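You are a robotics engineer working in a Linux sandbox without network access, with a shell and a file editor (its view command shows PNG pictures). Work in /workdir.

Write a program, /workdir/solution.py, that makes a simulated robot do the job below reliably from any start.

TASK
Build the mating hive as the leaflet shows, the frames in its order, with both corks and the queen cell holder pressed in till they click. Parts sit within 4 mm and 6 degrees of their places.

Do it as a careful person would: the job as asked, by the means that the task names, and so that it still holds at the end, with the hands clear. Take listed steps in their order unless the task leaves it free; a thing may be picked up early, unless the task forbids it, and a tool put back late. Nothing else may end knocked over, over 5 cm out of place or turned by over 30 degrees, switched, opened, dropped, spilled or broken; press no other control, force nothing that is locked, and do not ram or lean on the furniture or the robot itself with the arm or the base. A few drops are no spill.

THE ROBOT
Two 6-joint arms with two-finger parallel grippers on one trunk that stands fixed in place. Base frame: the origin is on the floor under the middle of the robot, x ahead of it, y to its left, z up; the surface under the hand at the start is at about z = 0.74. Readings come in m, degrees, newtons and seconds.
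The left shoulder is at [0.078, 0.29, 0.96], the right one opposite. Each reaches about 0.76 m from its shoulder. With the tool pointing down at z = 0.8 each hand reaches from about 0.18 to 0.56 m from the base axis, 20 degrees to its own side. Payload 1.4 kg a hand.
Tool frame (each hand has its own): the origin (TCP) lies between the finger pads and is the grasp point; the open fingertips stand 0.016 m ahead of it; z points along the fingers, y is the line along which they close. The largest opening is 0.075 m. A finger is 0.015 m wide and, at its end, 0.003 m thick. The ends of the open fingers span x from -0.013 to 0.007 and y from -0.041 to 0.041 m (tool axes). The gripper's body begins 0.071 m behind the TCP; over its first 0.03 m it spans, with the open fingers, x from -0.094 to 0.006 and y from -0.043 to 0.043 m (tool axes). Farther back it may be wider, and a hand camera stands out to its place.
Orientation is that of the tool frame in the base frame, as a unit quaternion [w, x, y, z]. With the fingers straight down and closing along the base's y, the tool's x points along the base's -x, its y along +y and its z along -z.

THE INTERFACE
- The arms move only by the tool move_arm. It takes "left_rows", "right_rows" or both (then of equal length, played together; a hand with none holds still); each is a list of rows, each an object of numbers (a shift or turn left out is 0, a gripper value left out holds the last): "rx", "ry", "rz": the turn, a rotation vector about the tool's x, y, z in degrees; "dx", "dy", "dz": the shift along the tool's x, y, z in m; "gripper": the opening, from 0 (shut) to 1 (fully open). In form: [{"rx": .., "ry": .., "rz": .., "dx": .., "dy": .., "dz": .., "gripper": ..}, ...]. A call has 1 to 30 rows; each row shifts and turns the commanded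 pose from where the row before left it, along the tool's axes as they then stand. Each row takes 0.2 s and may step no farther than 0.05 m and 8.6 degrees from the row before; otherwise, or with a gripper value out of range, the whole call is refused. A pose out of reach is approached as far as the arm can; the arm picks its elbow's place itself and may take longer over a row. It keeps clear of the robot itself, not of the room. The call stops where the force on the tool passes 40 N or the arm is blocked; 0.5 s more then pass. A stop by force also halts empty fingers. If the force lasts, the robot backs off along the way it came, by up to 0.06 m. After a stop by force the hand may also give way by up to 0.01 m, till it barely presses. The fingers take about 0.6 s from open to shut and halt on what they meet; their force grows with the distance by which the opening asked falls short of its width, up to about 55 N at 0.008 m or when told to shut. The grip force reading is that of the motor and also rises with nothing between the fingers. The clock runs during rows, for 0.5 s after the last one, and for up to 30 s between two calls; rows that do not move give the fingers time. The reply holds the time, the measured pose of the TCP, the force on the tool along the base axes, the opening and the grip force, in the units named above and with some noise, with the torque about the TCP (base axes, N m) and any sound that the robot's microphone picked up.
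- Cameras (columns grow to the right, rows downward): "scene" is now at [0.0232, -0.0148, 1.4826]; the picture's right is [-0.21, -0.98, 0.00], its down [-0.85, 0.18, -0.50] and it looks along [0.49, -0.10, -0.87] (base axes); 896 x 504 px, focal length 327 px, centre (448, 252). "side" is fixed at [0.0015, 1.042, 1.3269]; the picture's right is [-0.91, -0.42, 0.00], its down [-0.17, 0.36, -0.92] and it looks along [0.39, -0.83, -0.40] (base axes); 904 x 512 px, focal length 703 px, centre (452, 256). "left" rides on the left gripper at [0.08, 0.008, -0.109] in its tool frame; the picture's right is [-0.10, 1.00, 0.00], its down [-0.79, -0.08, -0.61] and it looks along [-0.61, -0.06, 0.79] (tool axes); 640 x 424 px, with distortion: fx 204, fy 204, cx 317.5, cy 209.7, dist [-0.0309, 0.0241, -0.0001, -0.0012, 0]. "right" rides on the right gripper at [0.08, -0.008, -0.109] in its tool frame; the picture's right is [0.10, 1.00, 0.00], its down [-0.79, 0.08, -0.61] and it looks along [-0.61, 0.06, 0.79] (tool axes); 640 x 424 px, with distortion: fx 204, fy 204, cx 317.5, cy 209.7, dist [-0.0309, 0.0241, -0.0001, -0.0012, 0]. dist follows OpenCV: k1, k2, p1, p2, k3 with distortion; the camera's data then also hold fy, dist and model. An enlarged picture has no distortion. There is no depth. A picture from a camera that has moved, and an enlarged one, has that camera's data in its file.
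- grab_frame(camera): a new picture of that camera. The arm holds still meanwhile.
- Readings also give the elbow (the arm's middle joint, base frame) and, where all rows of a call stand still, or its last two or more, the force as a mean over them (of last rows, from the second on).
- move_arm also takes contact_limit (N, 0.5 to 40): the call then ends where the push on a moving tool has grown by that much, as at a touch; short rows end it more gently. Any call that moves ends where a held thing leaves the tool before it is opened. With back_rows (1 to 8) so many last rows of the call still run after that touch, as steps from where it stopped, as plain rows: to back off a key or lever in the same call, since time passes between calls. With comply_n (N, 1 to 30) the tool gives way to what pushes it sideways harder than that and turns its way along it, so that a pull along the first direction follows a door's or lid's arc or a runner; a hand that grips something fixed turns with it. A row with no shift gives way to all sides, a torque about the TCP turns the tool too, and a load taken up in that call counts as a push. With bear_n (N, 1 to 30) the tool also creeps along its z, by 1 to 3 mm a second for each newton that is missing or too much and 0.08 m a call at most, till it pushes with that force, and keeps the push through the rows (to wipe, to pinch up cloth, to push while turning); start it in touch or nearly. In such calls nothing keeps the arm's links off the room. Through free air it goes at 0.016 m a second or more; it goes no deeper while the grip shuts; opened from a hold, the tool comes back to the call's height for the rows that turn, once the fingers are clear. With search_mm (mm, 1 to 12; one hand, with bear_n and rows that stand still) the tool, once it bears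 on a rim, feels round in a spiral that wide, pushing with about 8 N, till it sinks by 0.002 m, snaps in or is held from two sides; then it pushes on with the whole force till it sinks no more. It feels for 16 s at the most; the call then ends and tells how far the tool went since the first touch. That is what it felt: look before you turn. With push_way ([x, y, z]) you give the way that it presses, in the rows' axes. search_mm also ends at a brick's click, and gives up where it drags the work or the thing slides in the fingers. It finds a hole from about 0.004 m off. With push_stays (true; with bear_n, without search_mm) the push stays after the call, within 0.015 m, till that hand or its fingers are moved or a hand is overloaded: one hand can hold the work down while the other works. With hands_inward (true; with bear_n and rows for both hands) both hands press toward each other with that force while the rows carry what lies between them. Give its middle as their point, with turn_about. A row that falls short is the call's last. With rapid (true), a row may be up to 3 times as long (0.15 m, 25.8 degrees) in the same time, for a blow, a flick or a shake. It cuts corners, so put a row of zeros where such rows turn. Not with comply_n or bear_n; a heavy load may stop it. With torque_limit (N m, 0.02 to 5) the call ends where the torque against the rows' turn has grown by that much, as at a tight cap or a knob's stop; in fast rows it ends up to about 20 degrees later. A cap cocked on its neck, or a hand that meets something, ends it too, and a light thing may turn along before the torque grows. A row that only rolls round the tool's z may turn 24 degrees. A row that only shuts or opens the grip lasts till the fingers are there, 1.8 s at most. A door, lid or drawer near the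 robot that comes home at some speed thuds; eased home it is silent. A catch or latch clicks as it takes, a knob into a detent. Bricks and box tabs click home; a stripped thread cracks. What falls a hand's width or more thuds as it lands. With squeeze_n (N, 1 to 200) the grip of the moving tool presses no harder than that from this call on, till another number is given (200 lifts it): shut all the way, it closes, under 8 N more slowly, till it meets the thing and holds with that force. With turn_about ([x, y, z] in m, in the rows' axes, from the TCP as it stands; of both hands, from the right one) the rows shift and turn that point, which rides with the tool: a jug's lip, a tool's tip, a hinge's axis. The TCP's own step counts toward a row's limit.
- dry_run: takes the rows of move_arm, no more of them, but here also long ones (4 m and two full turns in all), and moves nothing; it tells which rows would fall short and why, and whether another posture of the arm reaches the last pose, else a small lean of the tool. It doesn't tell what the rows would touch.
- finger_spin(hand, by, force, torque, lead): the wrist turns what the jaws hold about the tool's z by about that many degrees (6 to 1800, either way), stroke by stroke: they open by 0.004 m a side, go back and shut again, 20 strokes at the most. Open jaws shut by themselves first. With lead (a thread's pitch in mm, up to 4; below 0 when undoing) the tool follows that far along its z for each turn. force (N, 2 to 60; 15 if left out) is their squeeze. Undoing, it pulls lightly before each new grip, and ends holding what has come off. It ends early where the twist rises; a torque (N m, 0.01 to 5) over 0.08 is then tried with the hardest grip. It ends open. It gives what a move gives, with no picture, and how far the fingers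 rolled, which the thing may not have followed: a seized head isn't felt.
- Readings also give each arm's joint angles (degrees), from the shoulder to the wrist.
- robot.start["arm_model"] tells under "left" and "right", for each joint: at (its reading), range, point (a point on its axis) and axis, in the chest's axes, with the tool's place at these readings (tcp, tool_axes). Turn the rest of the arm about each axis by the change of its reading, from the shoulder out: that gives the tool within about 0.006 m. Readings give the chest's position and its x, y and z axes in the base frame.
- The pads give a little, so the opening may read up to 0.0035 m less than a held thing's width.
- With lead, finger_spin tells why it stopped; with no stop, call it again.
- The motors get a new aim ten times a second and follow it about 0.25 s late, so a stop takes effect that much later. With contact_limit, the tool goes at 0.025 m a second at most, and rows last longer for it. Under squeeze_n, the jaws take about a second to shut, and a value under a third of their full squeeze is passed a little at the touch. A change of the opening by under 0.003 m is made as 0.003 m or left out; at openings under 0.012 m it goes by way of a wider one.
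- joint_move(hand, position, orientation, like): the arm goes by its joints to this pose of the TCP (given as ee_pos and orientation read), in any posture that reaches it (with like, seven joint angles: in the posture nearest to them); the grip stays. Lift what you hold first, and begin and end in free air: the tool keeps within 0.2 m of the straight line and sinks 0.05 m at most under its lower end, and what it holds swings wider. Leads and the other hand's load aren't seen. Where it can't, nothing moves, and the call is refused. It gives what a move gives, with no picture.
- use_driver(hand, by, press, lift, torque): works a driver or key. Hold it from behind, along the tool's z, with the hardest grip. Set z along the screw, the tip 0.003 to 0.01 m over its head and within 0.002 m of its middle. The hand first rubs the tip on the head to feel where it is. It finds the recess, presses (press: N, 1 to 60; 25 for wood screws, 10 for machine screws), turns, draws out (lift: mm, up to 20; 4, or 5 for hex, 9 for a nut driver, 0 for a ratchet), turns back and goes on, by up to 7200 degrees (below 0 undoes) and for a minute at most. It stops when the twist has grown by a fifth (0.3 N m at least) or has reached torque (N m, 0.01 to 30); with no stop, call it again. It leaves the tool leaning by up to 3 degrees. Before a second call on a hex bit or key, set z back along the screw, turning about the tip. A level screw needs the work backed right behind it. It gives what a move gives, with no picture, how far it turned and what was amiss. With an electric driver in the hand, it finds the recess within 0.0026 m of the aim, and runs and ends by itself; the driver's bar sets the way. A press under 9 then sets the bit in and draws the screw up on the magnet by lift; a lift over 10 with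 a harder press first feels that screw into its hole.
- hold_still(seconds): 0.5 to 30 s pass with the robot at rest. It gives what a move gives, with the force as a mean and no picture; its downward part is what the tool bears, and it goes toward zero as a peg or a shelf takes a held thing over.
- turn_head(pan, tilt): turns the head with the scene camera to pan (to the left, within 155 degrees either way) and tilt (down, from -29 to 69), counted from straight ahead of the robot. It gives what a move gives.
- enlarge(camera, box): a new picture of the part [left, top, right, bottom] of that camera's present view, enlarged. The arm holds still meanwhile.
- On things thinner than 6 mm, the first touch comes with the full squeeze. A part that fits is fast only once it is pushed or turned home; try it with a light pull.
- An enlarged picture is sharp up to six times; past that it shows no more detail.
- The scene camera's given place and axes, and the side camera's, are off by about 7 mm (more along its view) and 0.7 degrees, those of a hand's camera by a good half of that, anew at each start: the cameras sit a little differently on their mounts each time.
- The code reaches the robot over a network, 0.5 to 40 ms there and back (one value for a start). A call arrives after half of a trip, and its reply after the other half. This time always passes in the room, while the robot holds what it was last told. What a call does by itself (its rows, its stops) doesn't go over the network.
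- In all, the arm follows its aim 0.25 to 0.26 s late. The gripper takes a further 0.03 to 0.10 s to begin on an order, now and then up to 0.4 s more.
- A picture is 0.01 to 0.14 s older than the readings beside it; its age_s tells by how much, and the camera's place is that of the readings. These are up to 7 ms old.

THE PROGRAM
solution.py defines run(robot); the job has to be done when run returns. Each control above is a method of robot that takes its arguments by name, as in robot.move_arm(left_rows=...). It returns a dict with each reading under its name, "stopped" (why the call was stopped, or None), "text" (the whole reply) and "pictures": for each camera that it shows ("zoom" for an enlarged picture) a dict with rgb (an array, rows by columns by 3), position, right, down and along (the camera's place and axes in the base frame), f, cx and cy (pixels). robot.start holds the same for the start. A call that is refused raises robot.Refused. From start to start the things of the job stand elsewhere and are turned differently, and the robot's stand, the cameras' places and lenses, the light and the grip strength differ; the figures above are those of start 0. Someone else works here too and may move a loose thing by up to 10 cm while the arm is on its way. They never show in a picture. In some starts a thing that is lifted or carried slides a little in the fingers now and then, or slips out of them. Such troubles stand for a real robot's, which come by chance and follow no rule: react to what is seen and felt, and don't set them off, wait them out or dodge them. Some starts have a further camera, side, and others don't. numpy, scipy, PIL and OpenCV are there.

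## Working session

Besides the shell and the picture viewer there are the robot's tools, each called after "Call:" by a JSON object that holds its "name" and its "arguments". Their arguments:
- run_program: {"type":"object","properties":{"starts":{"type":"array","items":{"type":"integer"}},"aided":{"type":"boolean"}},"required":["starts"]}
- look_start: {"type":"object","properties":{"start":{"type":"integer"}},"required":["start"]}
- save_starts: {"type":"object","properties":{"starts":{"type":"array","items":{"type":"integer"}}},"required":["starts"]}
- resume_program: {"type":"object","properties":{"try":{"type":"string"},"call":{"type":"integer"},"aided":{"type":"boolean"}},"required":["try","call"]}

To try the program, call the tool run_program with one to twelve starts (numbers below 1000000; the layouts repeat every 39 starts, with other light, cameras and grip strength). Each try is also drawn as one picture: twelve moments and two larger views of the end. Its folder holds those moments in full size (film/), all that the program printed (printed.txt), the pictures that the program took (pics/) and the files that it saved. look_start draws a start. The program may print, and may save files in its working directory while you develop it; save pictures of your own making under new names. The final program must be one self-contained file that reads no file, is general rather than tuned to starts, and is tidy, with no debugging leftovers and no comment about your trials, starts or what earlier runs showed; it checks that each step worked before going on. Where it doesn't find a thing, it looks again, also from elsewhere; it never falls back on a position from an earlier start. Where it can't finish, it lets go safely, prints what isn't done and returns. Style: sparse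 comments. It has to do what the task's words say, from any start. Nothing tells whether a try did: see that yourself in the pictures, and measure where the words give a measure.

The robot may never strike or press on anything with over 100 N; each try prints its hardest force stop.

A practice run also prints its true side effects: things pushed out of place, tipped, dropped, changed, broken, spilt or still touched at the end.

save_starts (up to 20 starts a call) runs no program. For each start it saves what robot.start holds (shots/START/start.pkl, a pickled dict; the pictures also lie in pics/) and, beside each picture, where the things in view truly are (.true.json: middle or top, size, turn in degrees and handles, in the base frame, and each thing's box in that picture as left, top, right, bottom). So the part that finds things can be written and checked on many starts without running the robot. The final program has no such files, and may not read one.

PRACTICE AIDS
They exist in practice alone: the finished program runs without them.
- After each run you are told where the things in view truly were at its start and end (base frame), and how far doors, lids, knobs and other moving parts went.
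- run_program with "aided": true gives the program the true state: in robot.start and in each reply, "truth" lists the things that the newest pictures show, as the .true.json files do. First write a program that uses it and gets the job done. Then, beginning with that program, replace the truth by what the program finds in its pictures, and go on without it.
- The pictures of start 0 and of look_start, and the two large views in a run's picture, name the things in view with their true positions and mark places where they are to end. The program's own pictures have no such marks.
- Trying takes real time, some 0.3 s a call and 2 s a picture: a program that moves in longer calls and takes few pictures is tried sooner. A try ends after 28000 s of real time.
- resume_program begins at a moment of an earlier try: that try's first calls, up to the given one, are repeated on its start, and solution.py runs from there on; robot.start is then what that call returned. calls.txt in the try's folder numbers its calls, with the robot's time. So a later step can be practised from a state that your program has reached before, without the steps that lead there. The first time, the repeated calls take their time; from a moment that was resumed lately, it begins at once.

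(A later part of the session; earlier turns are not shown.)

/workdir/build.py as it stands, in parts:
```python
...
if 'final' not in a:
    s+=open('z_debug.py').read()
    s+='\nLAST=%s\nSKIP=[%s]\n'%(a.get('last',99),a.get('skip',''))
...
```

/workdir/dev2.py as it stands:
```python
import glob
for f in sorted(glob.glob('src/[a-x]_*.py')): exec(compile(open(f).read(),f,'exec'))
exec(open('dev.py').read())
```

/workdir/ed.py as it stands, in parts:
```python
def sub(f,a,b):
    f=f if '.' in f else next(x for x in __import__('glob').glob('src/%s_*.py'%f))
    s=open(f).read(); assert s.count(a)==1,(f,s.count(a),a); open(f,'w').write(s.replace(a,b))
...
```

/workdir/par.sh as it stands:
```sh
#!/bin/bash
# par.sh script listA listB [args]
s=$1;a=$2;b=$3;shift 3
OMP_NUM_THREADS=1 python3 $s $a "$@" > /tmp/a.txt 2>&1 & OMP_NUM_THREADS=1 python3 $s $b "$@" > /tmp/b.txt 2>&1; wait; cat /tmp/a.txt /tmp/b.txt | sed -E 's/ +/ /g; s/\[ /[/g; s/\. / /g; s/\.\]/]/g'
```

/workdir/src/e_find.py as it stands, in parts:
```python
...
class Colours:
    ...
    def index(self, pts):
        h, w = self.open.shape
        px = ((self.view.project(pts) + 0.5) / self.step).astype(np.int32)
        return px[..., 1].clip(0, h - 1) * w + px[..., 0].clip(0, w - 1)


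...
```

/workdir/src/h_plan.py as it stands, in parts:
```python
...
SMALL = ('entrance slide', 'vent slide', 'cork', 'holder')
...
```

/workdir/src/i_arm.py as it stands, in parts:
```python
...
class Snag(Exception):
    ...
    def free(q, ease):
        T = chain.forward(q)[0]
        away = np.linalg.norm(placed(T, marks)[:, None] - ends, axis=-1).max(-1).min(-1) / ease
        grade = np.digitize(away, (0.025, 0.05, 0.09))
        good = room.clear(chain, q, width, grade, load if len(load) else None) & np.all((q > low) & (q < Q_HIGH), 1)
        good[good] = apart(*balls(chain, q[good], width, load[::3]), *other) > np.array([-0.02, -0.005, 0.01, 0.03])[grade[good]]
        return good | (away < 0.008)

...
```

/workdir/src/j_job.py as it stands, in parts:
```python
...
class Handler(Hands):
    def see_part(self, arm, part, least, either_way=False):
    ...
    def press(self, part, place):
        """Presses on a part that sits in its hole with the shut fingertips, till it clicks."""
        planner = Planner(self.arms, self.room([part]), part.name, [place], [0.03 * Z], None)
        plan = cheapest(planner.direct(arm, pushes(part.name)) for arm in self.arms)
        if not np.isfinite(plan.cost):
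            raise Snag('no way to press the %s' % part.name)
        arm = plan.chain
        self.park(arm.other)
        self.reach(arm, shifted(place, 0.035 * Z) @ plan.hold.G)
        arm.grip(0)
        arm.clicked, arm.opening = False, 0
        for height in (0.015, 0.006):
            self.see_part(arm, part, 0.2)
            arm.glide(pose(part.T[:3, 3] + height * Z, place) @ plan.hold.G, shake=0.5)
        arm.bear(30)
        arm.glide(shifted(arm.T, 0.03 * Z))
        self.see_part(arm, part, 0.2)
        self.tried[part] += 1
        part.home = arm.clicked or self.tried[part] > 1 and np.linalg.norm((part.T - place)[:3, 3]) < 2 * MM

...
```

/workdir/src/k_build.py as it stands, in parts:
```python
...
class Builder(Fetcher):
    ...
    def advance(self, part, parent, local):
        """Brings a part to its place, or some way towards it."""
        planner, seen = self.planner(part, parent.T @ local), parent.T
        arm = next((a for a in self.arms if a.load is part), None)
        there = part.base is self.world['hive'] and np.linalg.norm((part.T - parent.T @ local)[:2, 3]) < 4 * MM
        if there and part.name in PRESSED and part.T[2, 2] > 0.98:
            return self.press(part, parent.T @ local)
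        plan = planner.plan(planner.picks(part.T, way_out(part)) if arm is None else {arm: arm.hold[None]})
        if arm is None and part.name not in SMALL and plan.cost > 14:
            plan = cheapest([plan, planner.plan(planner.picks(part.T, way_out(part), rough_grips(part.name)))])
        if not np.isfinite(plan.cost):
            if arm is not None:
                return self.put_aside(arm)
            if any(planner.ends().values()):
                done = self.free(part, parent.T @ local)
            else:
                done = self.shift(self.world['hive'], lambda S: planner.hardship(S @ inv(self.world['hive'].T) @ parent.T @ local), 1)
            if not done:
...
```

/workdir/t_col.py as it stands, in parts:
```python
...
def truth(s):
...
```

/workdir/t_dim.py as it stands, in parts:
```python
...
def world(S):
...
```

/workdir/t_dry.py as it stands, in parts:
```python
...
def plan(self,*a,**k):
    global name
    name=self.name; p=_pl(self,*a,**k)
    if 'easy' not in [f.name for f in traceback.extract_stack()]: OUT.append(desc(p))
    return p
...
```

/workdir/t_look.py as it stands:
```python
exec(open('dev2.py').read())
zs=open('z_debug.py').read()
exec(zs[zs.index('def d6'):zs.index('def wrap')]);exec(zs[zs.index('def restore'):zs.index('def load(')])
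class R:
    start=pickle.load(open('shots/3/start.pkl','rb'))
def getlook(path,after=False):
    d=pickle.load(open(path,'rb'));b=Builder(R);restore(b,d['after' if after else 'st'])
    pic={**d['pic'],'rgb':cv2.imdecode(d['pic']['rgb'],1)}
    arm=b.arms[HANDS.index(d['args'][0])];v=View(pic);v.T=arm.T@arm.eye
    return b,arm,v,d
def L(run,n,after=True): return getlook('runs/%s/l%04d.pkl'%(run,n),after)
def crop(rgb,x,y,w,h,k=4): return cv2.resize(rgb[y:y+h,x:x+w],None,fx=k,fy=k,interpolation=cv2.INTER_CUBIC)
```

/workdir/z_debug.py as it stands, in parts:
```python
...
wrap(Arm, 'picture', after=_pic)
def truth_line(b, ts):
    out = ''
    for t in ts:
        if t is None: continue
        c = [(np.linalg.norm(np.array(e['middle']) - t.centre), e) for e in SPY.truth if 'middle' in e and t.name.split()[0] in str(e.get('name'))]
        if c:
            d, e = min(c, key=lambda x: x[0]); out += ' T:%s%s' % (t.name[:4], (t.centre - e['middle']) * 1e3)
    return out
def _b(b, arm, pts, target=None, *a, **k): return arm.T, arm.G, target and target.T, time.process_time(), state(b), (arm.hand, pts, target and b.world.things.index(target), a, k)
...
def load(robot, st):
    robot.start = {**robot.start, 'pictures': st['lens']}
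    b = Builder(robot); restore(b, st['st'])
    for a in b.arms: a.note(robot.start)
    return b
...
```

```bash
cd /workdir && cat src/d_see.py; ls runs | tail -20; nproc
```

```text
# ---------------------------------------------------------------- pictures

TABLE_Z = 0.74
BANDS = (7, 11, 17)
TONE = np.array([[0.25, 0.25, 0.25], [1.0, -1.0, 0.0], [0.4, 0.4, -0.8]], np.float32)


def tone(rgb):
    """Brightness and two colour axes, on a log scale."""
    return np.log(np.asarray(rgb, np.float32) + 25) @ TONE.T


class View:
    """A picture without distortion and the pose of its camera (x right, y down, z along)."""

    def __init__(self, pic):
        self.f, self.c = float(pic['f']), np.array([pic['cx'], pic['cy']], float) - 0.5
        self.rgb = np.ascontiguousarray(pic['rgb'], np.uint8)
        if pic.get('dist') is not None:
            K = np.array([[self.f, 0, self.c[0]], [0, self.f, self.c[1]], [0, 0, 1]])
            self.rgb = cv2.undistort(self.rgb, K, np.array(pic['dist'], float))
        self.size = np.array(self.rgb.shape[1::-1])
        self.told = tool_pose(pic['position'], pic['along'], np.array(pic['down'], float))
        self.T, self.close = self.told, bool(self.told[2, 3] < 1.3)
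        self.soft = cv2.GaussianBlur(self.rgb.astype(np.float32), (0, 0), 0.8)

    def pixels(self, local):
        return local[..., :2] / np.maximum(local[..., 2:], 1e-3) * self.f + self.c

    def project(self, pts):
        return self.pixels(carry(inv(self.T), pts))

    def rays(self, uv):
        uv = np.asarray(uv, float)
        return np.concatenate([(uv - self.c) / self.f, np.ones(uv.shape[:-1] + (1,))], -1)

    def on_level(self, uv, z):
        d = self.rays(uv) @ self.T[:3, :3].T
        return self.T[:3, 3] + d * ((z - self.T[2, 3]) / d[..., 2:])

    def inside(self, uv, rim=3):
        return np.all((uv >= rim) & (uv <= self.size - 1 - rim), -1)

    def cast(self, uv, things):
        """What the rays through these pixels meet first: depth, index of the thing, index of the paint, expected tone."""
        rays = self.rays(uv)
        depth, who = np.full(len(uv), np.inf), np.full(len(uv), -1)
        paint, up = np.zeros(len(uv), int), np.ones(len(uv))
        for k, thing in enumerate(things):
            M = inv(self.T) @ thing.T
            shape = thing.shape
            local = carry(M, shape.corners)
            px = self.pixels(local)
            low, high = np.minimum.reduceat(px, shape.first[:-1]), np.maximum.reduceat(px, shape.first[:-1])
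            ahead = np.maximum.reduceat(local[:, 2], shape.first[:-1]) > 0.01
            some = np.flatnonzero(np.all((uv >= px.min(0)) & (uv <= px.max(0)), 1))
            if not len(some):
                continue
            u, v = uv[some].T
            eye, dirs = inv(M)[:3, 3], rays[some] @ M[:3, :3]
            for j in np.flatnonzero(ahead & np.all((high >= 0) & (low <= self.size), 1)):
                pick = np.flatnonzero((u >= low[j, 0]) & (u <= high[j, 0]) & (v >= low[j, 1]) & (v <= high[j, 1]))
                if not len(pick):
                    continue
                solid = shape.solids[j]
                slope = dirs[pick] @ solid.planes[:, :3].T
                t = -(solid.planes[:, :3] @ eye + solid.planes[:, 3]) / np.where(slope == 0, 1e-12, slope)
                enter = np.where(slope < 0, t, -np.inf)
                face, near = enter.argmax(1), enter.max(1)
                hit = (near < np.where(slope >= 0, t, np.inf).min(1)) & (near > 0) & (near < depth[some[pick]])
                i = some[pick[hit]]
                depth[i], who[i], paint[i] = near[hit], k, solid.paint
                up[i] = solid.planes[face[hit], :3] @ thing.T[2, :3]
        up = np.clip(up, -0.3, 1)[:, None]
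        return depth, who, paint, TONES[paint, 0] * up + TONES[paint, 1] * (1 - up)


class Edges:
    """The visible edge points of some things in a view, and how well the picture fits them at each offset."""

    def __init__(self, view, things, hiders, reach, most):
        self.view = view
        rows = []
        for k, thing in enumerate(things):
            s, M = thing.shape, inv(view.T) @ thing.T
            sight = inv(M)[:3, 3] - s.pts
            f1, f2 = [np.sum(sight * n, 1) / np.linalg.norm(sight, axis=1) for n in (s.n1, s.n2)]
            local = carry(M, s.pts)
            uv = view.pixels(local)
            along = view.pixels(local + 0.1 * MM * s.dirs @ M[:3, :3].T) - uv
            pace = np.linalg.norm(along, axis=1) * 10 + 1e-9
            i = np.flatnonzero(np.where(s.smooth, f1 * f2 < 0, np.maximum(f1, f2) > 0.06) & (local[:, 2] > 0.02) & view.inside(uv, 4)
                               & (s.rank < pace / 2.5))
            rank = s.rank[i] / pace[i]
            i = i[np.argsort(rank)[:most]]
            rows.append((np.full(len(i), k), i, local[i], uv[i], along[i] * 10 / pace[i, None]))
        who, index, local, uv, along = [np.concatenate(c) for c in zip(*rows)]
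        normal = along[:, ::-1] * [-1, 1]
        n = len(uv)
        self.uv = uv
        if not n:
            return
        probes = np.vstack([uv] + [uv + s * d * normal for d in (1.6,) + BANDS * view.close for s in (-1, 1)])
        depth, hit, _, colour = view.cast(probes, list(things) + list(hiders))
        depth, hit, colour = depth.reshape(-1, n), hit.reshape(-1, n), colour.reshape(-1, n, 3)
        step = colour[2] - colour[1]
        size = np.linalg.norm(step, axis=1)
        jump = np.abs(np.minimum(depth[1], 9) - np.minimum(depth[2], 9)) > 0.008
        clear = (depth[0] > local[:, 2] - 0.6 * MM) & np.all((depth[1:3] > local[:, 2] - 0.01) | (hit[1:3] == who), 0)
        same = (hit[3:].reshape(-1, 2, n) == hit[1:3]) & (hit[1:3] >= 0) & (np.abs(colour[3:].reshape(-1, 2, n, 3) - colour[1:3]).max(-1) < 0.01)
        ahead = view.rays(uv) @ view.T[2, :3] < -0.1
        blind = view.close & np.any(hit[1:3] < 0, 0) & ~(ahead & np.all(np.abs(view.on_level(uv, TABLE_Z)[:, :2] - (0.45, -0.2)) < (0.3, 0.6), 1))
        keep = clear & ((size > 0.06) | jump) & (carry(view.T, local)[:, 2] > TABLE_Z - 0.02)
        self.who, self.index, self.local = who[keep], index[keep], local[keep]
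        self.uv, self.normal, self.along = uv[keep], normal[keep], along[keep]
        self.step, self.flat = (step * ~blind[:, None])[keep], np.cumprod(same, 0).sum(0)[:, keep]
        self.trust = np.clip(size / 0.25 + 0.6 * jump * view.close, 0.3, 1)[keep]
        self.reach = int(reach)
        if len(self.uv):
            self.measure()

    def measure(self):
        t = np.arange(-self.reach - 3, self.reach + 4, dtype=np.float32)
        line = (self.uv[:, None] + t[:, None] * self.normal[:, None]).astype(np.float32)
        strip = 0
        for s in (-1.5, 0, 1.5):
            m = line + (s * self.along[:, None]).astype(np.float32)
            strip = strip + cv2.remap(self.view.soft, m[..., 0], m[..., 1], cv2.INTER_LINEAR, borderMode=cv2.BORDER_REPLICATE) / 3
        shade = tone(strip)
        self.slope = np.linalg.norm(strip[:, 4:-2] - strip[:, 2:-4], axis=2)
        step = shade[:, 5:-1] - shade[:, 1:-5]
        size = np.linalg.norm(step, axis=2)
        want = self.step[:, None] + X * np.clip(step[..., :1] - self.step[:, None, :1], -0.25, 0.25) * self.view.close
        agree = np.sum(step * want, 2) / (size * np.linalg.norm(want, axis=2) + 1e-6)
        want = np.linalg.norm(self.step, axis=1)[:, None]
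        agree = np.where(want > 0.06, 0.08 + 0.92 * np.clip(agree + 0.1, 0, 1) ** 2, 0.7)
        peak = self.slope >= ndimage.maximum_filter1d(self.slope, 3, axis=1)
        peak[:, [0, -1]] = False
        half = 0.03 + 0.25 * want
        clutter = np.zeros(self.slope.shape, np.float32)
        for k, band in enumerate(BANDS):
            for s, flat in zip((-1, 1), self.flat):
                kernel = (s * np.arange(-band, band + 1) > 3) & (np.abs(np.arange(-band, band + 1)) < band - 1)
                clutter = np.maximum(clutter, cv2.dilate(self.slope, kernel[None].astype(np.uint8)) * (flat == k + 1)[:, None])
        self.score = peak * agree * size ** 2 / (size ** 2 + half ** 2) * self.slope / (self.slope + 5) / (1 + (clutter / (0.6 * self.slope + 6)) ** 2)

    def pull(self):
        """How far each point moves across its edge (pixels) per metre that it shifts in the room."""
        z = self.local[:, 2:]
        g = np.hstack([self.normal, -np.sum(self.normal * self.local[:, :2], 1, keepdims=True) / z]) * self.view.f / z
        return g @ self.view.T[:3, :3].T

    def match(self, offset, width):
        """The best edge near the given offsets: its offset and score."""
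        t = np.arange(-self.reach, self.reach + 1)
        rows = np.arange(len(offset))
        k = np.clip((self.score / (1 + ((t - offset[:, None]) / width) ** 2)).argmax(1), 1, len(t) - 2)
        a, b, c = [self.slope[rows, k + d] for d in (-1, 0, 1)]
        return t[k] + np.clip((a - c) / np.minimum(2 * (a - 2 * b + c), -1e-6), -0.6, 0.6), self.score[rows, k]


def leeway(mm, degrees, axes=None):
    """The ways (shift, turn) in which a pose may be off, as columns of one standard deviation."""
    R = np.eye(3) if axes is None else axes[:3, :3]
    sigma = np.r_[np.broadcast_to(mm, 3) * MM, np.radians(np.broadcast_to(degrees, 3))]
    return (np.kron(np.eye(2), R) * sigma)[:, sigma > 0]


def motion(twist, pivot):
    R = rot(twist[3:])
    return pose(pivot + twist[:3] - R @ pivot, R)


class Unknown:
    """Things, or cameras, that are off by one common rigid motion about a pivot."""

    def __init__(self, members, pivot, ways):
        self.members, self.pivot, self.ways = list(members), np.array(pivot, float), ways
        self.start = [m.T for m in members]
        self.x, self.doubt = np.zeros(ways.shape[1]), ways @ ways.T

    def leave(self, member):
        kept = [(m, T) for m, T in zip(self.members, self.start) if m is not member]
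        self.members, self.start = [m for m, _ in kept], [T for _, T in kept]

    def set(self, x):
        self.x = x
        M = motion(self.ways @ x, self.pivot)
        for m, T in zip(self.members, self.start):
            m.T = M @ T

    def effect(self, edges, things):
        g, pts = edges.pull(), carry(edges.view.T, edges.local)
        J = np.hstack([g, np.cross(pts - self.pivot - self.ways[:3] @ self.x, g)]) @ self.ways
        if edges.view in self.members:
            return -J
        return J * np.isin(edges.who, [k for k, t in enumerate(things) if t in self.members])[:, None]


def hunt(sets, J, x, rng):
    """A wide search for the unknowns, on the edge scores at hand."""
    reach = max(e.reach for e in sets)
    score = np.vstack([np.pad(e.score * e.trust[:, None], ((0, 0), (reach - e.reach,) * 2)) for e in sets]).astype(np.float32)
    rows = np.arange(len(score))[:, None] * (2 * reach + 1)
    strength, basis = np.linalg.eigh(J.T @ J / len(J))
    strength = np.sqrt(np.maximum(strength, 1e-9))
    tries = rng.standard_normal((len(x), 1500)) * rng.uniform(0.2, 1.4, 1500) - x[:, None]
    tries[:, 0] = 0
    width = max(1.5, reach / 5)
    while True:
        wide = cv2.GaussianBlur(cv2.dilate(score, np.ones((1, 2 * int(width / 2) + 1))), (0, 1), width / 2)
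        wide -= 0.7 * wide.mean(1, keepdims=True)
        wide[:, [0, -1]] = 0
        k = np.clip(J.astype(np.float32) @ tries.astype(np.float32) + (reach + 0.5), 0, 2 * reach).astype(np.int32)
        worth = wide.ravel()[k + rows].sum(0) / (len(J) + 25) - 0.002 * np.sum((tries + x[:, None]) ** 2, 0)
        best = tries[:, np.argsort(-worth)[:24]]
        if width < 1.2:
            return best[:, 0]
        spread = np.minimum(0.45 * width / strength, 0.5)[:, None]
        tries = np.tile(best, 25) + basis @ (spread * rng.standard_normal((len(x), 600)) * rng.uniform(0.2, 1, 600))
        tries[:, :24] = best
        width *= 0.75


def merit_of(shares):
    shares = np.array(list(shares.values())).reshape(-1, 2)
    return shares[:, 0] @ shares[:, 1] / (shares[:, 1].sum() + 8)


def fit(views, things, hiders, unknowns, most=500, wide=True, tries=1):
    """Moves the unknowns till the things' edges lie on the pictures' edges. Returns each thing's share of matched edge."""
    results, start = [], [u.x for u in unknowns]
    for seed in range(tries):
        for u, x in zip(unknowns, start):
            u.set(x)
        shares = descend(views, things, hiders, unknowns, most, wide and seed != 1, np.random.default_rng(seed))
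        results.append((merit_of(shares) - 0.004 * sum(u.x @ u.x for u in unknowns), shares, [(u.x, u.doubt) for u in unknowns]))
        if results[-1][0] > 0.75:
            break
    _, shares, states = max(results, key=lambda r: r[0])
    for u, (x, u.doubt) in zip(unknowns, states):
        u.set(x)
    return shares


def descend(views, things, hiders, unknowns, most, wide, rng):
    cuts = np.cumsum([len(u.x) for u in unknowns])[:-1]
    share = {t: (0.0, 0) for t in things}
    for stage in range(0 if wide else 1, 3 if things else 0):
        sets = [Edges(v, things, hiders, 6, most // 2 if stage == 0 else most) for v in views]
        sets = [e for e in sets if len(e.uv) > 4]
        if not sets:
            break
        Js = [np.hstack([u.effect(e, things) for u in unknowns]) for e in sets]
        J, x = np.vstack(Js), np.concatenate([u.x for u in unknowns])
        dx = np.zeros(len(x))
        if stage == 0:
            for e, Je in zip(sets, Js):
                e.reach = int(np.clip(2.5 * np.percentile(np.linalg.norm(Je, axis=1), 85), 6, 90))
                e.measure()
            dx = hunt(sets, J, x, rng)
        trust = np.concatenate([e.trust for e in sets])
        for width in (2.5, 1.8, 1.2, 1.0, 1.0):
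            found, score = np.hstack([e.match(Je @ dx, 1.5 * width) for e, Je in zip(sets, Js)])
            miss = found - J @ dx
            w = 0.6 * trust * score / (1 + (miss / width) ** 2) ** 2
            H = (J.T * w) @ J + np.eye(len(x))
            dx = dx + np.linalg.solve(H, J.T @ (w * miss) - x - dx)
        spread = np.linalg.inv(H)
        for u, i in zip(unknowns, np.split(np.arange(len(x)), cuts)):
            u.set((x + dx)[i])
            u.doubt = u.ways @ spread[np.ix_(i, i)] @ u.ways.T
        who = np.concatenate([e.who for e in sets])
        good = np.minimum(score / 0.4, 1) * (np.abs(found - J @ dx) < 1.6)
        share = {t: (np.sum((good * trust)[who == k]) / (np.sum(trust[who == k]) + 1e-6), int(np.sum(who == k)))
                 for k, t in enumerate(things)}
    return share


def mosaic(pics):
    """One picture made of enlarged tiles of the same camera."""
    f = pics[0]['f']
    boxes = np.array([np.array([-p['cx'], -p['cy'], p['rgb'].shape[1] - p['cx'], p['rgb'].shape[0] - p['cy']]) * f / p['f'] for p in pics])
    low, high = np.ceil(boxes[:, :2].min(0)), np.floor(boxes[:, 2:].max(0))
    size = tuple(int(v) for v in high - low)
    rgb = np.zeros(size[::-1] + (3,), np.uint8)
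    for p, box in zip(pics, boxes):
        k = f / p['f']
        M = np.column_stack([k * np.eye(2), box[:2] - low + (k - 1) / 2])
        cv2.warpAffine(p['rgb'], M, size, rgb, cv2.INTER_CUBIC, cv2.BORDER_TRANSPARENT)
    return View({**pics[0], 'rgb': rgb, 'cx': -low[0], 'cy': -low[1]})
014_start17
014_start18
014_start2
014_start3
014_start5
014_start6
014_start8
014_start9
015_start0
015_start1
015_start10
015_start14
015_start16
015_start18
015_start2
015_start3
015_start4
015_start5
015_start6
015_start9
2
```

```bash
cd /workdir && python3 -c "
import json
d=json.load(open('shots/3/pics/000_scene.true.json'))
print(type(d))
for e in (d if isinstance(d,list) else d['things']): print({k:v for k,v in e.items() if k!='box'})
" | cut -c1-220; cat src/c_shapes.py | sed -n 1,121p
```

```text
<class 'dict'>
{'name': 'side wall', 'centre': [0.465, 0.172, 0.794], 'size': [0.228, 0.01, 0.092], 'yaw': -99.0, 'tilt': 0, 'foot_top_z': [0.748, 0.84]}
{'name': 'side wall', 'centre': [0.513, 0.165, 0.794], 'size': [0.228, 0.01, 0.092], 'yaw': -99.0, 'tilt': 0, 'foot_top_z': [0.748, 0.84]}
{'name': 'entrance wall', 'centre': [0.402, 0.119, 0.794], 'size': [0.095, 0.017, 0.092], 'yaw': -99.0, 'tilt': 0, 'foot_top_z': [0.748, 0.84]}
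{'name': 'entrance slide', 'centre': [0.331, -0.093, 0.744], 'size': [0.036, 0.02, 0.062], 'yaw': 82.0, 'tilt': 68, 'foot_top_z': [0.723, 0.765]}
{'name': 'vent wall', 'centre': [0.422, 0.242, 0.794], 'size': [0.095, 0.017, 0.092], 'yaw': -99.0, 'tilt': 0, 'foot_top_z': [0.748, 0.84]}
{'name': 'vent slide', 'centre': [0.205, -0.252, 0.744], 'size': [0.036, 0.02, 0.062], 'yaw': -3.0, 'tilt': 68, 'foot_top_z': [0.723, 0.765]}
{'name': 'frame feeder', 'centre': [0.264, 0.148, 0.792], 'size': [0.02, 0.124, 0.08], 'yaw': -95.0, 'tilt': 0, 'foot_top_z': [0.752, 0.832]}
{'name': 'honey frame', 'centre': [0.273, 0.256, 0.792], 'size': [0.018, 0.124, 0.08], 'yaw': -95.0, 'tilt': 0, 'foot_top_z': [0.752, 0.832]}
{'name': 'dark comb frame', 'centre': [0.259, 0.076, 0.792], 'size': [0.018, 0.124, 0.08], 'yaw': -95.0, 'tilt': 0, 'foot_top_z': [0.752, 0.832]}
{'name': 'dark comb frame', 'centre': [0.279, 0.327, 0.792], 'size': [0.018, 0.124, 0.08], 'yaw': -95.0, 'tilt': 0, 'foot_top_z': [0.752, 0.832]}
{'name': 'dark comb frame', 'centre': [0.267, 0.184, 0.792], 'size': [0.018, 0.124, 0.08], 'yaw': -95.0, 'tilt': 0, 'foot_top_z': [0.752, 0.832]}
{'name': 'honey frame', 'centre': [0.262, 0.112, 0.792], 'size': [0.018, 0.124, 0.08], 'yaw': -95.0, 'tilt': 0, 'foot_top_z': [0.752, 0.832]}
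{'name': 'wax sheet frame', 'centre': [0.276, 0.291, 0.792], 'size': [0.015, 0.124, 0.08], 'yaw': -95.0, 'tilt': 0, 'foot_top_z': [0.752, 0.832]}
{'name': 'dummy board', 'centre': [0.27, 0.22, 0.792], 'size': [0.015, 0.124, 0.08], 'yaw': -95.0, 'tilt': 0, 'foot_top_z': [0.752, 0.832]}
{'name': 'crown board', 'centre': [0.298, -0.483, 0.753], 'size': [0.26, 0.124, 0.027], 'yaw': -90.0, 'tilt': 0, 'foot_top_z': [0.74, 0.767]}
{'name': 'hive roof', 'centre': [0.536, -0.485, 0.776], 'size': [0.298, 0.166, 0.072], 'yaw': -174.0, 'tilt': 0, 'foot_top_z': [0.74, 0.812]}


BOTH = (1, -1)


def span(s, a, b):
    return s * a, s * b


def hive_shape():
    solids = [block(280, 144, (0, 24), 'oak'), block((140, 168), 100, (8, 24), 'yellow')]
    for sx, sy in itertools.product(BOTH, BOTH):
        for xs, ys in (((115, 136), (48, 68)), ((110, 115), (62.6, 68)), ((110, 115), (42, 51.4)),
                       ((115, 119.4), (42, 48)), ((130.6, 136), (42, 48))):
            solids.append(block(span(sx, *xs), span(sy, *ys), (24, 128), 'oak'))
    return Shape(solids)


def board(xs, high, paint):
    """An upright board with a tapered foot."""
    (a, b), rings = xs, ((1.6, 0), (0, 3), (0, high))
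    return Solid([(x, y, z) for d, z in rings for x in (a + d, b - d) for y in (d - 5, 5 - d)], paint)


def side_shape():
    solids = [board((-114, 114), 80, 'white')]
    for k in range(-4, 5):
        a, b = max(28 * k - 8.2, -114), min(28 * k + 8.2, 114)
        solids.append(slab([(a, 80), (b, 80), (b, 89.6), (b - 1.7, 92), (a + 1.7, 92), (a, 89.6)], 10, 'white'))
    return Shape(solids)


def end_shape(paint, half, low, high):
    solids = [block(95, 10, (high, 92), paint)] + ([board((-47.5, 47.5), low, paint)] if low else [])
    for s in BOTH:
        xs = sorted(span(s, half, 47.5))
        solids += [block(xs, 10, (low, high), paint) if low else board(xs, high, paint),
                   block(span(s, 18.8, 24), (-9.6, -5), (0, 36), 'steel'), block(span(s, 14, 24), (-12.4, -9.6), (0, 36), 'steel')]
    return Shape(solids)


def slide_shape(paint, holes):
    plate = slab([(s * x, z) for x, z in ((16, 0), (18, 2), (18, 62)) for s in BOTH], 3, paint)
    return Shape([plate, block(13.8, (-18.5, -1.5), (46, 62), paint)], [bore(*hole, 3) for hole in holes])


def frame_shape(paint, body):
    return Shape([block(span(s, 51, 62), 10, (68, 80), paint) for s in BOTH] + body)


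def comb_frame(paint, comb, thick):
    return frame_shape(paint, [block(102, 15, (68, 80), paint), block(88, 14.8, (0, 6), 'pine'), block(76, thick, (6, 68), comb)]
                       + [block(span(s, 38, 44), 14.8, (6, 68), 'pine') for s in BOTH])


def feeder_shape():
    return frame_shape('green', [block(78, 14, (0, 3), 'green')] + [
        b for s in BOTH for b in (block(span(s, 42, 51), 15, (68, 80), 'green'), block(84, span(s, 7, 10), (0, 80), 'green'),
                                  block(span(s, 39, 42), 14, (0, 80), 'green'))])


def rack_shape():
    solids = [block(128, 296, (0, 6.5), 'pine')]
    for s in BOTH:
        solids += [block(span(s, 52, 62), 296, (67, 80), 'pine')]
        solids += [block(span(s, 52, 62), span(t, 133, 148), (6.5, 67), 'pine') for t in BOTH]
        solids += [block(span(s, 52, 62), (36 * k - 9, 36 * k + 9), (80, 84), 'pine') for k in range(-3, 4)]
    return Shape(solids)


def stand_shape():
    solids = [block(243, (-26.5, 118), (0, 8), 'pine')]
    for s, t in itertools.product(BOTH, BOTH):
        solids += [block((62 * s + 31 * u, 62 * s + 45 * u), span(t, 5.8, 11.8), (8, 30), 'oak') for u in BOTH]
        solids += [block(span(s, 63, 77), (y + 5.8 * t, y + 11.8 * t), (8, 30), 'oak') for y in (50, 98)]
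    return Shape(solids)


def tray_shape():
    solids = [block(235, 44, (0, 8), 'pine'), block((-117.5, -67.5), 44, (8, 28), 'pine')]
    solids += [block((x - 16, x + 16), span(s, 1.8, 9), (8, 32), 'pine') for x in (40.5, 94.5) for s in BOTH]
    return Shape(solids, [peg(-92.5, 0, ((14.2, 27), (14.2, 28.05)), 'hole')])


def crown_shape():
    solids = [block(218, 124, (0, 6), 'pine')]
    for s in BOTH:
        solids += [block(span(s, 109, 130), 82, (0, 6), 'pine'), peg(42 * s, 0, ((13.6, 6), (13.6, 22)), 'knob'),
                   peg(42 * s, 0, ((18, 22), (18, 27)), 'knob')]
    return Shape(solids, [peg(x, 0, ((d, 1), (d, 6.05)), 'hole') for x, d in ((-84, 16), (0, 13.7), (84, 16))])


def roof_shape():
    return Shape([beam([(0, 53), (0, 48), (83 * s, 23), (83 * s, 18)], (-149, 149), 'slate') for s in BOTH]
                 + [block(297, 20, (48, 72), 'ridge'),
                    beam([(-78, 0), (78, 0), (78, 19), (0, 48), (-78, 19)], (-144, 144), 'ridge')])


def cork_shape():
    return Shape([peg(0, 0, ((14, 0), (14, 5.8)), 'cork'), peg(0, 0, ((24, 5.8), (24, 20.8)), 'cork')])


def holder_shape():
    return Shape([peg(0, 0, ((21.6, 0), (21.6, 15.4)), 'orange'), peg(0, 0, ((12, -5.6), (12, 0)), 'orange'),
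                  peg(0, 0, ((9.7, -5.6), (8, -18.6), (3, -23)), 'cell')])


def leaflet_shape():
    return Shape([beam([(0, 4), (1, 3), (146, 267), (145, 268)], (-210, 210), 'paper')])


SHAPES = {
    'hive': hive_shape(), 'rack': rack_shape(), 'stand': stand_shape(), 'tray': tray_shape(), 'leaflet': leaflet_shape(),
    'side wall': side_shape(), 'entrance wall': end_shape('yellow', 13, 0, 8), 'vent wall': end_shape('green', 11, 14, 40),
    'entrance slide': slide_shape('scarlet', [(-6, 5, 7), (6, 5, 7)]), 'feeder': feeder_shape(),
    'vent slide': slide_shape('blue', itertools.product((-7, 0, 7), (18.5, 26.5, 34.5), [3])),
    'honey frame': comb_frame('yellow', 'wax', 18), 'dark frame': comb_frame('red', 'comb', 18),
    'wax frame': comb_frame('white', 'wax', 3),
    'dummy': frame_shape('blue', [block(102, 15, (68, 80), 'blue'), block(88, 8.6, (0, 68), 'blue')]),
    'crown board': crown_shape(), 'cork': cork_shape(), 'holder': holder_shape(), 'roof': roof_shape(),
}
```

```bash
cd /workdir && cat > e6.py <<'EOF'
from ed import *
sub('k',"""        if arm is None and part.name not in SMALL and plan.cost > 14:
""","""        if arm is None and part.name == 'roof' and part.base is None and 14 < plan.cost < np.inf and self.tried[part] < 2:
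            self.tried[part] += 1
            if self.free(part, parent.T @ local):
                return
        if arm is None and part.name not in SMALL and plan.cost > 14:
""")
s=open('z_debug.py').read()
a=s.index('def truth_line'); b=s.index('def _b(')
s=s[:a]+'''TN = {'feeder': 'frame feeder', 'dark frame': 'dark comb frame', 'wax frame': 'wax sheet frame', 'dummy': 'dummy board', 'roof': 'hive roof'}
def truth_line(b, ts):
    out = ''
    tr = SPY.truth['things'] if isinstance(SPY.truth, dict) else SPY.truth
    for t in ts:
        if t is None: continue
        c = [(np.linalg.norm(np.array(e['centre']) - t.centre), e) for e in tr if 'centre' in e and TN.get(t.name, t.name) == e.get('name')]
        if c:
            d, e = min(c, key=lambda x: x[0]); out += ' T:%s%s' % (t.name[:4], ((t.centre - e['centre']) * 1e3).round())
    return out
'''+s[b:]
open('z_debug.py','w').write(s)
EOF
cat ed.py; python3 e6.py; v=1 ./par.sh t_dry.py 6,5 15,10 18 18
```

```text
def sub(f,a,b):
    f=f if '.' in f else next(x for x in __import__('glob').glob('src/%s_*.py'%f))
    s=open(f).read(); assert s.count(a)==1,(f,s.count(a),a); open(f,'w').write(s.replace(a,b))
def between(f,a,b,new):
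    f=f if '.' in f else next(x for x in __import__('glob').glob('src/%s_*.py'%f))
    s=open(f).read(); i=s.index(a); j=s.index(b,i+1) if b else len(s); open(f,'w').write(s[:i]+new+s[j:])
== start 6 [0.57 -0.19]
prepare FETCH cork [462 -98]->[357 -142] R(1,1,18)x set down 10.0 h1.7 > drag > SHOVE hive [572 -190] [-41 0] +1deg 59.4>2.2 > None > noshove hive > FETCH holder [696 -219]->[347 -329] R(5,0,6)y set down 18.2 h5.5 43 2 44s 
roof NONE > R(-17,0,60)y place 28.6 tilt9 t60 r12 18 6 3s 
== start 5 [0.49 -0.28]
prepare FETCH cork [606 -369]->[255 -189] R(0,0,14)x set down 9.5 h1.6 14 1 5s 
roof NONE > NONE > push > SHOVE roof [659 -717] [40 70] -21deg 102.5>78.4 > NONE > NONE > push > SHOVE roof [699 -648] [-29 31] -14deg 78.4>53.7 > NONE > R(63,0,65)y set down 22.6 > R(0,0,58)y place 2.1 tilt3 t3 r9 51 9 16s 
== start 15 [0.44 -0.08]
prepare FETCH vent slide [557 -7]->[276 -311] R(0,4,26)x set down 4.0 h1.6 > FETCH entrance slide [234 -133]->[332 -280] R(0,4,58)x set down 9.7 h3.8 > push > SHOVE holder [216 -14] [-21 38] +53deg 26.2>5.2 > FETCH holder [194 21]->[320 -104] L(5,3,10)y set down 20.5 h5.2 57 3 46s 
roof R(20,0,62)y place 8.7 tilt0 t14 r6 19 6 5s 
== start 10 [0.54 -0.19]
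prepare FETCH holder [432 -92]->[308 -228] R(3,-1,7)y set down 21.4 h5.9 13 1 4s 
roof R(0,0,62)y place 4.6 tilt6 t45 r14 18 6 2s 
```

```bash
cd /workdir && cat > e6.py <<'EOF'
from ed import *
x="""        if arm is None and part.name == 'roof' and part.base is None and 14 < plan.cost < np.inf and self.tried[part] < 2:
            self.tried[part] += 1
            if self.free(part, parent.T @ local):
                return
"""
sub('k',x,"")
sub('k',"""        if not np.isfinite(plan.cost):
            if arm is not None:
""",x+"""        if not np.isfinite(plan.cost):
            if arm is not None:
""")
EOF
python3 e6.py; v=1 ./par.sh t_dry.py 6,5 15,9,0,17 18 18; cat t_plan.py | head -40
```

```text
== start 6 [0.57 -0.19]
prepare FETCH cork [462 -98]->[357 -142] R(1,1,18)x set down 10.0 h1.7 > drag > SHOVE hive [572 -190] [-41 0] +1deg 59.4>2.2 > None > noshove hive > FETCH holder [696 -219]->[347 -329] R(5,0,6)y set down 18.2 h5.5 43 2 44s 
roof NONE > R(-17,0,60)y place 28.6 tilt9 t60 r12 > push > SHOVE roof [615 -563] [-113 21] -8deg 46.3>3.5 > R(0,0,62)y place 3.5 tilt3 t30 r10 29 6 15s 
== start 5 [0.49 -0.28]
prepare FETCH cork [606 -369]->[259 -214] R(0,0,14)x set down 9.5 h1.6 14 1 5s 
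roof NONE > NONE > push > SHOVE roof [659 -717] [42 64] -22deg 102.5>79.8 > NONE > NONE > push > SHOVE roof [701 -653] [-27 32] -15deg 79.8>54.7 > NONE > NONE > drag > SHOVE roof [674 -621] [-183 47] +0deg 54.7>4.2 > R(0,0,62)y place 3.5 tilt3 t15 r7 53 6 24s 
== start 15 [0.44 -0.08]
prepare FETCH vent slide [557 -7]->[276 -311] R(0,4,26)x set down 4.0 h1.6 > FETCH entrance slide [234 -133]->[332 -280] R(0,4,58)x set down 9.7 h3.8 > push > SHOVE holder [216 -14] [-21 38] +53deg 26.2>5.2 > FETCH holder [194 21]->[320 -104] L(5,3,10)y set down 20.5 h5.2 57 3 47s 
roof R(20,0,62)y place 8.7 tilt0 t14 r6 19 6 5s 
== start 9 [0.6 -0.19]
prepare drag > SHOVE hive [605 -189] [-44 2] +0deg 59.4>4.1 > None > noshove hive 14 0 32s 
roof NONE > NONE > push > SHOVE roof [716 -566] [-70 -13] +25deg 77.9>26.3 > R(-20,0,62)y place 10.1 tilt9 t45 r10 29 6 8s 
== start 0 [0.54 -0.13]
prepare 0 0 2s 
roof R(0,0,62)y place 2.9 tilt3 t30 r12 18 6 1s 
== start 17 [0.54 -0.18]
prepare None > noshove entrance slide > FETCH cork [650 -206]->[327 -337] R(0,0,14)y set down 8.9 h0.6 > drag > SHOVE hive [542 -181] [-42 1] -0deg 59.4>1.8 > None > noshove hive > FETCH entrance slide [655 -311]->[304 -314] R(1,2,55)x set down 6.9 h4.9 43 2 60s 
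roof NONE > R(0,0,62)y place 3.0 tilt0 t30 r12 19 6 2s 
exec(open('dev2.py').read())
WS={int(f[3:-4]):pickle.load(open(f,'rb')) for f in glob.glob('ws/*.pkl')}
def mkworld(s):
    w=World();w.things=[Thing(n,SHAPES[n],T) for n,T,b,sure in WS[s]]
    for t,(n,T,b,sure) in zip(w.things,WS[s]): t.base=w[b] if b else None
    w.table=np.load('ws/%d.npy'%s);w.platform.T=pickle.load(open('ws/%d.plat'%s,'rb'))
    if s==18: w['holder'].T=pose((0.181,-0.14,TABLE_Z))@turn(Z,float(os.environ.get('yaw',45)))@lying(SHAPES['holder'],(1,0,.2))
    return w
def gs(h):
    G=h.G;p=carry(G,[0,0,0.008])*1e3
    return '(%d,%d,%d)%s'%(*np.round(p),'xyz'[np.abs(G[:3,1]).argmax()])
def desc(p):
    if not np.isfinite(p.cost): return 'NONE'
    T=p.S@p.hold.G
    return '%s%s %s %.1f'%(p.chain.hand[0].upper(),gs(p.hold),p.kind,p.cost)+(' tilt%.0f t%d r%d'%(np.degrees(np.arccos(min(1,p.S[2,2]))),np.degrees(np.arccos(-T[2,2])),p.chain.solve(pose(way_in(name)[-1])@T)[1][0]) if p.kind=='place' else '')
if __name__=='__main__':
  for s in map(int,sys.argv[1].split(',')):
    w=mkworld(s);chains=[Chain(h) for h in HANDS];hive=w['hive'];print('== start',s,hive.T[:2,3])
    for name,P in STEPS:
        t0=time.time();cands=[t for t in w.things if t.name==name and t.base is not hive]
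        if not cands: continue
        part=cands[0]
        if len(sys.argv)<3 or any(k in name for k in sys.argv[2].split(',')):
          pl=Planner(chains,w.room([part]),name,alike(name,hive.T@P),way_in(name),w.top())
          st=pl.picks(part.T,way_out(part));out=[]
          for _ in range(4):
            p=pl.plan(st);out.append(desc(p))
            if p.kind=='hand over': st={p.taker:Holds([p.take.G],[p.take.width],[p.take.opening],[0])}
            elif p.kind=='set down': st=pl.picks(p.S,[0.03*Z])
            else: break
            if not np.isfinite(p.cost): break
          if out==['NONE']: out.append('picks %s ends %s'%([len(h) for h in st.values()],[np.isfinite(pl.rate(c,grips(name),pl.places,pl.way_in).min(1)).sum() for c in chains]))
          print('%-14s'%name,' > '.join(out),'%.1fs'%(time.time()-t0),flush=True)
        part.T=hive.T@P;part.base=hive
```

```bash
cd /workdir && cat t_rel.py; grep -n "look.*| cork" runs/015_start*/log.txt | grep -v held | cut -c1-150 | head -30
```

```text
"""t_rel.py run step from to: load's pose relative to its place after each look"""
exec(open('dev2.py').read())
run,k,a,b=sys.argv[1],*map(int,sys.argv[2:5])
np.set_printoptions(precision=1,suppress=True)
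for f in sorted(glob.glob('runs/%s/l*.pkl'%run)):
    n=int(f[-8:-4])
    if a<=n<=b:
        st=pickle.loads(pickle.load(open(f,'rb'))['after']); th=st['things']; h=[t for t in th if t['name']=='hive'][0]['T']
        arm=[x for x in st['arms'] if x['load'] is not None]
        name,local=STEPS[k]
        ts=[th[arm[0]['load']]] if arm else [t for t in th if t['name']==name]
        D=min((inv(h@P)@t['T'] for P in alike(name,local) for t in ts),key=lambda D:np.linalg.norm(rotvec(D))+10*np.linalg.norm(D[:3,3]))
        print(n,'held' if arm else 'free',D[:3,3]*1e3,np.degrees(rotvec(D)),'hive',h[:3,3]*1e3,round(yaw_of(h),2))
runs/015_start1/log.txt:32:  36 look r f513 arm[-0.  -0.6 -0.4  0.5 -0.6 -0.2] m0.85 | cork 0.82/86 [ 0.   0.3  0.   0.  -0.  -0. ] 0.2s
runs/015_start1/log.txt:34:  38 look r f513 arm[ 0.4  0.6 -0.4 -0.3  0.   0.3] m0.84 | cork 0.82/123 [-0.  -0.3  0.2  0.1 -0.  -0.1] 0.1s
runs/015_start1/log.txt:36:  40 look r f513 arm[-0.1 -0.1  0.5 -0.1  0.1  0.1] m0.80 | cork 0.64/130 [-0.1 -0.1 -0.   0.  -0.  -0.1] 0.2s
runs/015_start1/log.txt:820: 826 look r f517 arm[ 0.7 -1.3  0.9 -0.  -0.3 -0.2] m0.71 | cork 0.76/115 [-0.2  0.1  0.1  0.1  0.  -0. ] 0.6s
runs/015_start1/log.txt:822: 828 look r f513 arm[-0.9  1.6 -0.6 -0.1  0.1  0.1] m0.52 | cork 0.65/129 [-0.4 -0.   0.1  0.   0.  -0.1] BAD hive 0.23/16
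runs/015_start1/log.txt:824: 830 look r f516 arm[ 0.6 -1.4  0.4 -0.1 -0.1 -0.2] m0.48 | cork 0.45/130 [-0.   0.2 -0.1  0.   0.   0.2] BAD hive 0.10/15
runs/015_start1/log.txt:837: 844 look r f513 arm[-0.6  1.6 -0.6 -0.   0.1  0.1] m0.72 | cork 0.64/109 [ 0.2 -0.4  0.8  0.9 -0.1 -0. ] 0.7s
runs/015_start1/log.txt:842: 847 look r f513 arm[ 0.1 -1.2 -0.5  0.1 -0.4 -0.4] m0.72 | cork 0.52/122 [ 0.1 -0.1 -0.2 -0.  -0.  -0. ] 0.9s
runs/015_start1/log.txt:844: 849 look r f513 arm[ 0.   0.4  0.3 -0.   0.1  0.1] m0.71 | cork 0.47/115 [ 0.1  0.  -0.3 -0.  -0.   0. ] 0.9s
runs/015_start1/log.txt:849: 853 look r f516 arm[-0.5  0.9  0.3 -0.  -0.2  0.1] m0.68 | cork 0.45/112 [-0.1 -0.2 -0.9  0.  -0.  -0. ] 1.0s
runs/015_start1/log.txt:854: 856 look r f513 arm[ 2.8  0.7  2.   0.2 -0.7  0.1] m0.77 | cork 0.83/123 [ 0.8 -0.5  0.1  0.1 -0.1 -0. ] 0.2s
runs/015_start1/log.txt:856: 858 look r f513 arm[ 0.  -0.3 -0.4  0.1 -0.  -0. ] m0.80 | cork 0.81/123 [ 0.1  0.1  0.   0.  -0.1 -0. ] 0.1s
runs/015_start1/log.txt:858: 860 look r f513 arm[ 0.7  0.1  0.9 -0.  -0.1  0.1] m0.67 | cork 0.60/131 [ 0.2 -0.   0.  -0.  -0.1 -0. ] 0.2s
runs/015_start1/log.txt:871: 874 look r f513 arm[ 0.2 -0.1 -1.  -0.2  0.   0.1] m0.84 | cork 0.82/123 [-0.5  0.3  2.1 -0.   0.3 -0. ] 0.5s
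runs/015_start1/log.txt:876: 877 look r f513 arm[-0.4  1.9  0.8  0.2 -0.3  0.3] m0.79 | cork 0.82/119 [ 0.2 -0.1 -0.7  0.   0.  -0. ] 0.4s
runs/015_start1/log.txt:878: 879 look r f513 arm[-0.1 -0.6  0.3 -0.  -0.2 -0.2] m0.80 | cork 0.77/114 [ 0.1  0.   0.1 -0.  -0.  -0. ] 0.4s
runs/015_start1/log.txt:883: 883 look r f513 arm[ 0.2 -0.8  0.4  0.1 -0.2 -0.1] m0.80 | cork 0.77/111 [ 0.  -0.4 -1.2 -0.1 -0.1 -0. ] 0.4s
runs/015_start10/log.txt:749: 763 look r f516 arm[ 2.7 -1.3  0.3 -0.4 -0.6 -0.3] m0.52 | cork 0.85/111 [ 0.2  0.4 -0.2 -0.  -0.  -0.1] BAD tray 0.02/2
runs/015_start10/log.txt:751: 765 look r f516 arm[ 0.1 -0.1 -0.5 -0.2 -0.2  0.2] m0.44 | cork 0.83/86 [-0.1 -0.2 -0.   0.  -0.   0. ] BAD tray 0.04/30
runs/015_start10/log.txt:753: 767 look r f516 arm[-0.  -0.3 -0.  -0.1  0.1 -0. ] m0.35 | cork 0.82/46 [ 0.3 -0.3  0.   0.   0.  -0.1] BAD tray 0.03/29
runs/015_start10/log.txt:766: 781 look r f516 arm[-0.9  1.7 -1.1 -0.1  0.   0.2] m0.72 | cork 0.86/129 [-0.7 -1.   1.3  0.5 -0.2  0. ] 0.7s
runs/015_start10/log.txt:771: 784 look r f513 arm[ 0.6 -1.4  0.8  0.2  0.  -0.1] m0.80 | cork 0.91/132 [-0.3  0.2  0.5 -0.1  0.1  0. ] 0.4s
runs/015_start10/log.txt:773: 786 look r f516 arm[-0.6  1.3 -0.4 -0.1  0.1  0.1] m0.78 | cork 0.82/124 [ 0.  -0.  -0.2 -0.1  0.   0. ] 0.4s
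runs/015_start10/log.txt:778: 790 look r f513 arm[ 0.1 -0.8  0.6 -0.  -0.  -0.1] m0.75 | cork 0.96/116 [ 0.3  0.  -1.4 -0.1  0.1  0. ] 0.7s
runs/015_start10/log.txt:783: 793 look r f516 arm[ 0.9  0.8 -0.2  0.2 -0.1 -0.1] m0.37 | cork 0.65/129 [-0.7  0.8  0.  -0.  -0.   0.1] BAD tray 0.13/2
runs/015_start10/log.txt:785: 795 look r f516 arm[ 0.1 -0.3 -0.1 -0.2  0.  -0. ] m0.47 | cork 0.76/128 [-0.2  0.   0.  -0.  -0.1  0.2] BAD tray 0.12/2
runs/015_start10/log.txt:787: 797 look r f516 arm[0.4 0.6 0.3 0.  0.  0.1] m0.30 | cork 0.57/140 [ 0.6 -0.1  0.  -0.  -0.1  0.2] BAD tray 0.10/178 0.3
runs/015_start10/log.txt:800: 811 look r f516 arm[-0.1 -0.5 -1.  -0.1  0.1 -0.1] m0.78 | cork 0.74/128 [-0.3 -0.3  1.  -0.1  0.1  0. ] BAD side wall 0
runs/015_start10/log.txt:805: 815 look r f516 arm[-0.9  0.6  0.7 -0.3  0.1  0. ] m0.63 | cork 0.79/105 [ 0.5 -0.4  0.2  0.   0.1 -0. ] BAD entrance sl
runs/015_start10/log.txt:807: 817 look r f513 arm[0.1 1.4 0.  0.2 0.1 0.1] m0.57 | cork 0.78/106 [-0.  -0.1  0.2  0.   0.1 -0. ] BAD entrance slide 0.
```

```bash
cd /workdir && cat > t_tmp.py <<'EOF'
exec(open('t_look.py').read())
np.set_printoptions(precision=1,suppress=True,linewidth=200)
for s in sys.argv[1].split(','):
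    run='015_start'+s; out=[]
    for f in sorted(glob.glob('runs/%s/l*.pkl'%run)):
        d=pickle.load(open(f,'rb')); st=pickle.loads(d['st']); k=d['args'][2]
        if k is None or st['things'][k]['name']!='cork' or any(a['load'] is not None for a in st['arms']) or st['things'][k]['base'] is not None: continue
        b,arm,v,d=getlook(f); part=b.world.things[k]
        if abs(part.T[2,2])<0.95: continue
        def picture(pts,least=250): arm.view=v; v.T=arm.T@arm.eye; return v
        arm.picture=picture
        z=part.T[2,2]
        try: b.see_part(arm,part,0.45,True); r=''
        except Snag: r='snag'
        out.append('%s:%+.0f>%+.0f%s'%(f[-8:-4],z,part.T[2,2],r))
    print(s,' '.join(out),flush=True)
EOF
./par.sh t_tmp.py 1,2,3,4,5 6,9,10,16,18
```

```text
1 0036:+1>+1 0038:+1>+1 0040:+1>+1 0826:+1>+1 0828:+1>+1 0830:+1>+1 0856:+1>+1 0858:+1>+1 0860:+1>+1
2 0038:+1>+1 0040:+1>+1 0042:+1>+1 0059:+1>+1 0061:+1>+1 0063:+1>+1 0065:+1>+1snag 0067:+1>+1snag 0675:+1>+1 0677:+1>+1 0679:+1>+1 0719:+1>+1 0721:+1>+1 0723:+1>+1
3 0085:+1>+1 0087:+1>+1 0089:+1>+1snag 0091:+1>+1snag 0781:+1>+1 0783:+1>+1 0785:+1>+1 0812:+1>+1 0814:+1>+1 0816:+1>+1 0818:+1>+1 0820:+1>+1
4 0059:+1>+1 0061:+1>+1 0063:+1>+1 0065:+1>+1snag 0583:+1>+1 0586:+1>+1 0588:+1>+1 0616:+1>+1 0618:+1>+1 0620:+1>+1
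5 0036:+1>+1 0038:+1>+1snag 0578:+1>+1 0580:+1>+1 0582:+1>+1 0584:+1>+1 0586:+1>+1 0685:+1>+1 0687:+1>+1 0689:+1>+1
6 0036:+1>+1 0038:+1>+1snag 0054:+1>+1 0056:+1>+1 0058:+1>+1 0060:+1>+1 0866:+1>+1 0868:+1>+1 0870:+1>+1 0931:+1>+1 0933:+1>+1 0935:+1>+1 0937:+1>+1
9 
10 0763:+1>+1 0765:+1>+1 0767:+1>+1 0793:+1>+1 0795:+1>+1 0797:+1>+1
16 0710:+1>+1 0712:+1>+1 0714:+1>+1 0716:+1>+1 0743:+1>+1snag
18 0048:+1>+1 0050:+1>+1snag 0066:+1>+1 0068:+1>+1 0070:+1>+1 0773:+1>+1 0775:+1>+1 0777:+1>+1 0779:+1>+1
```

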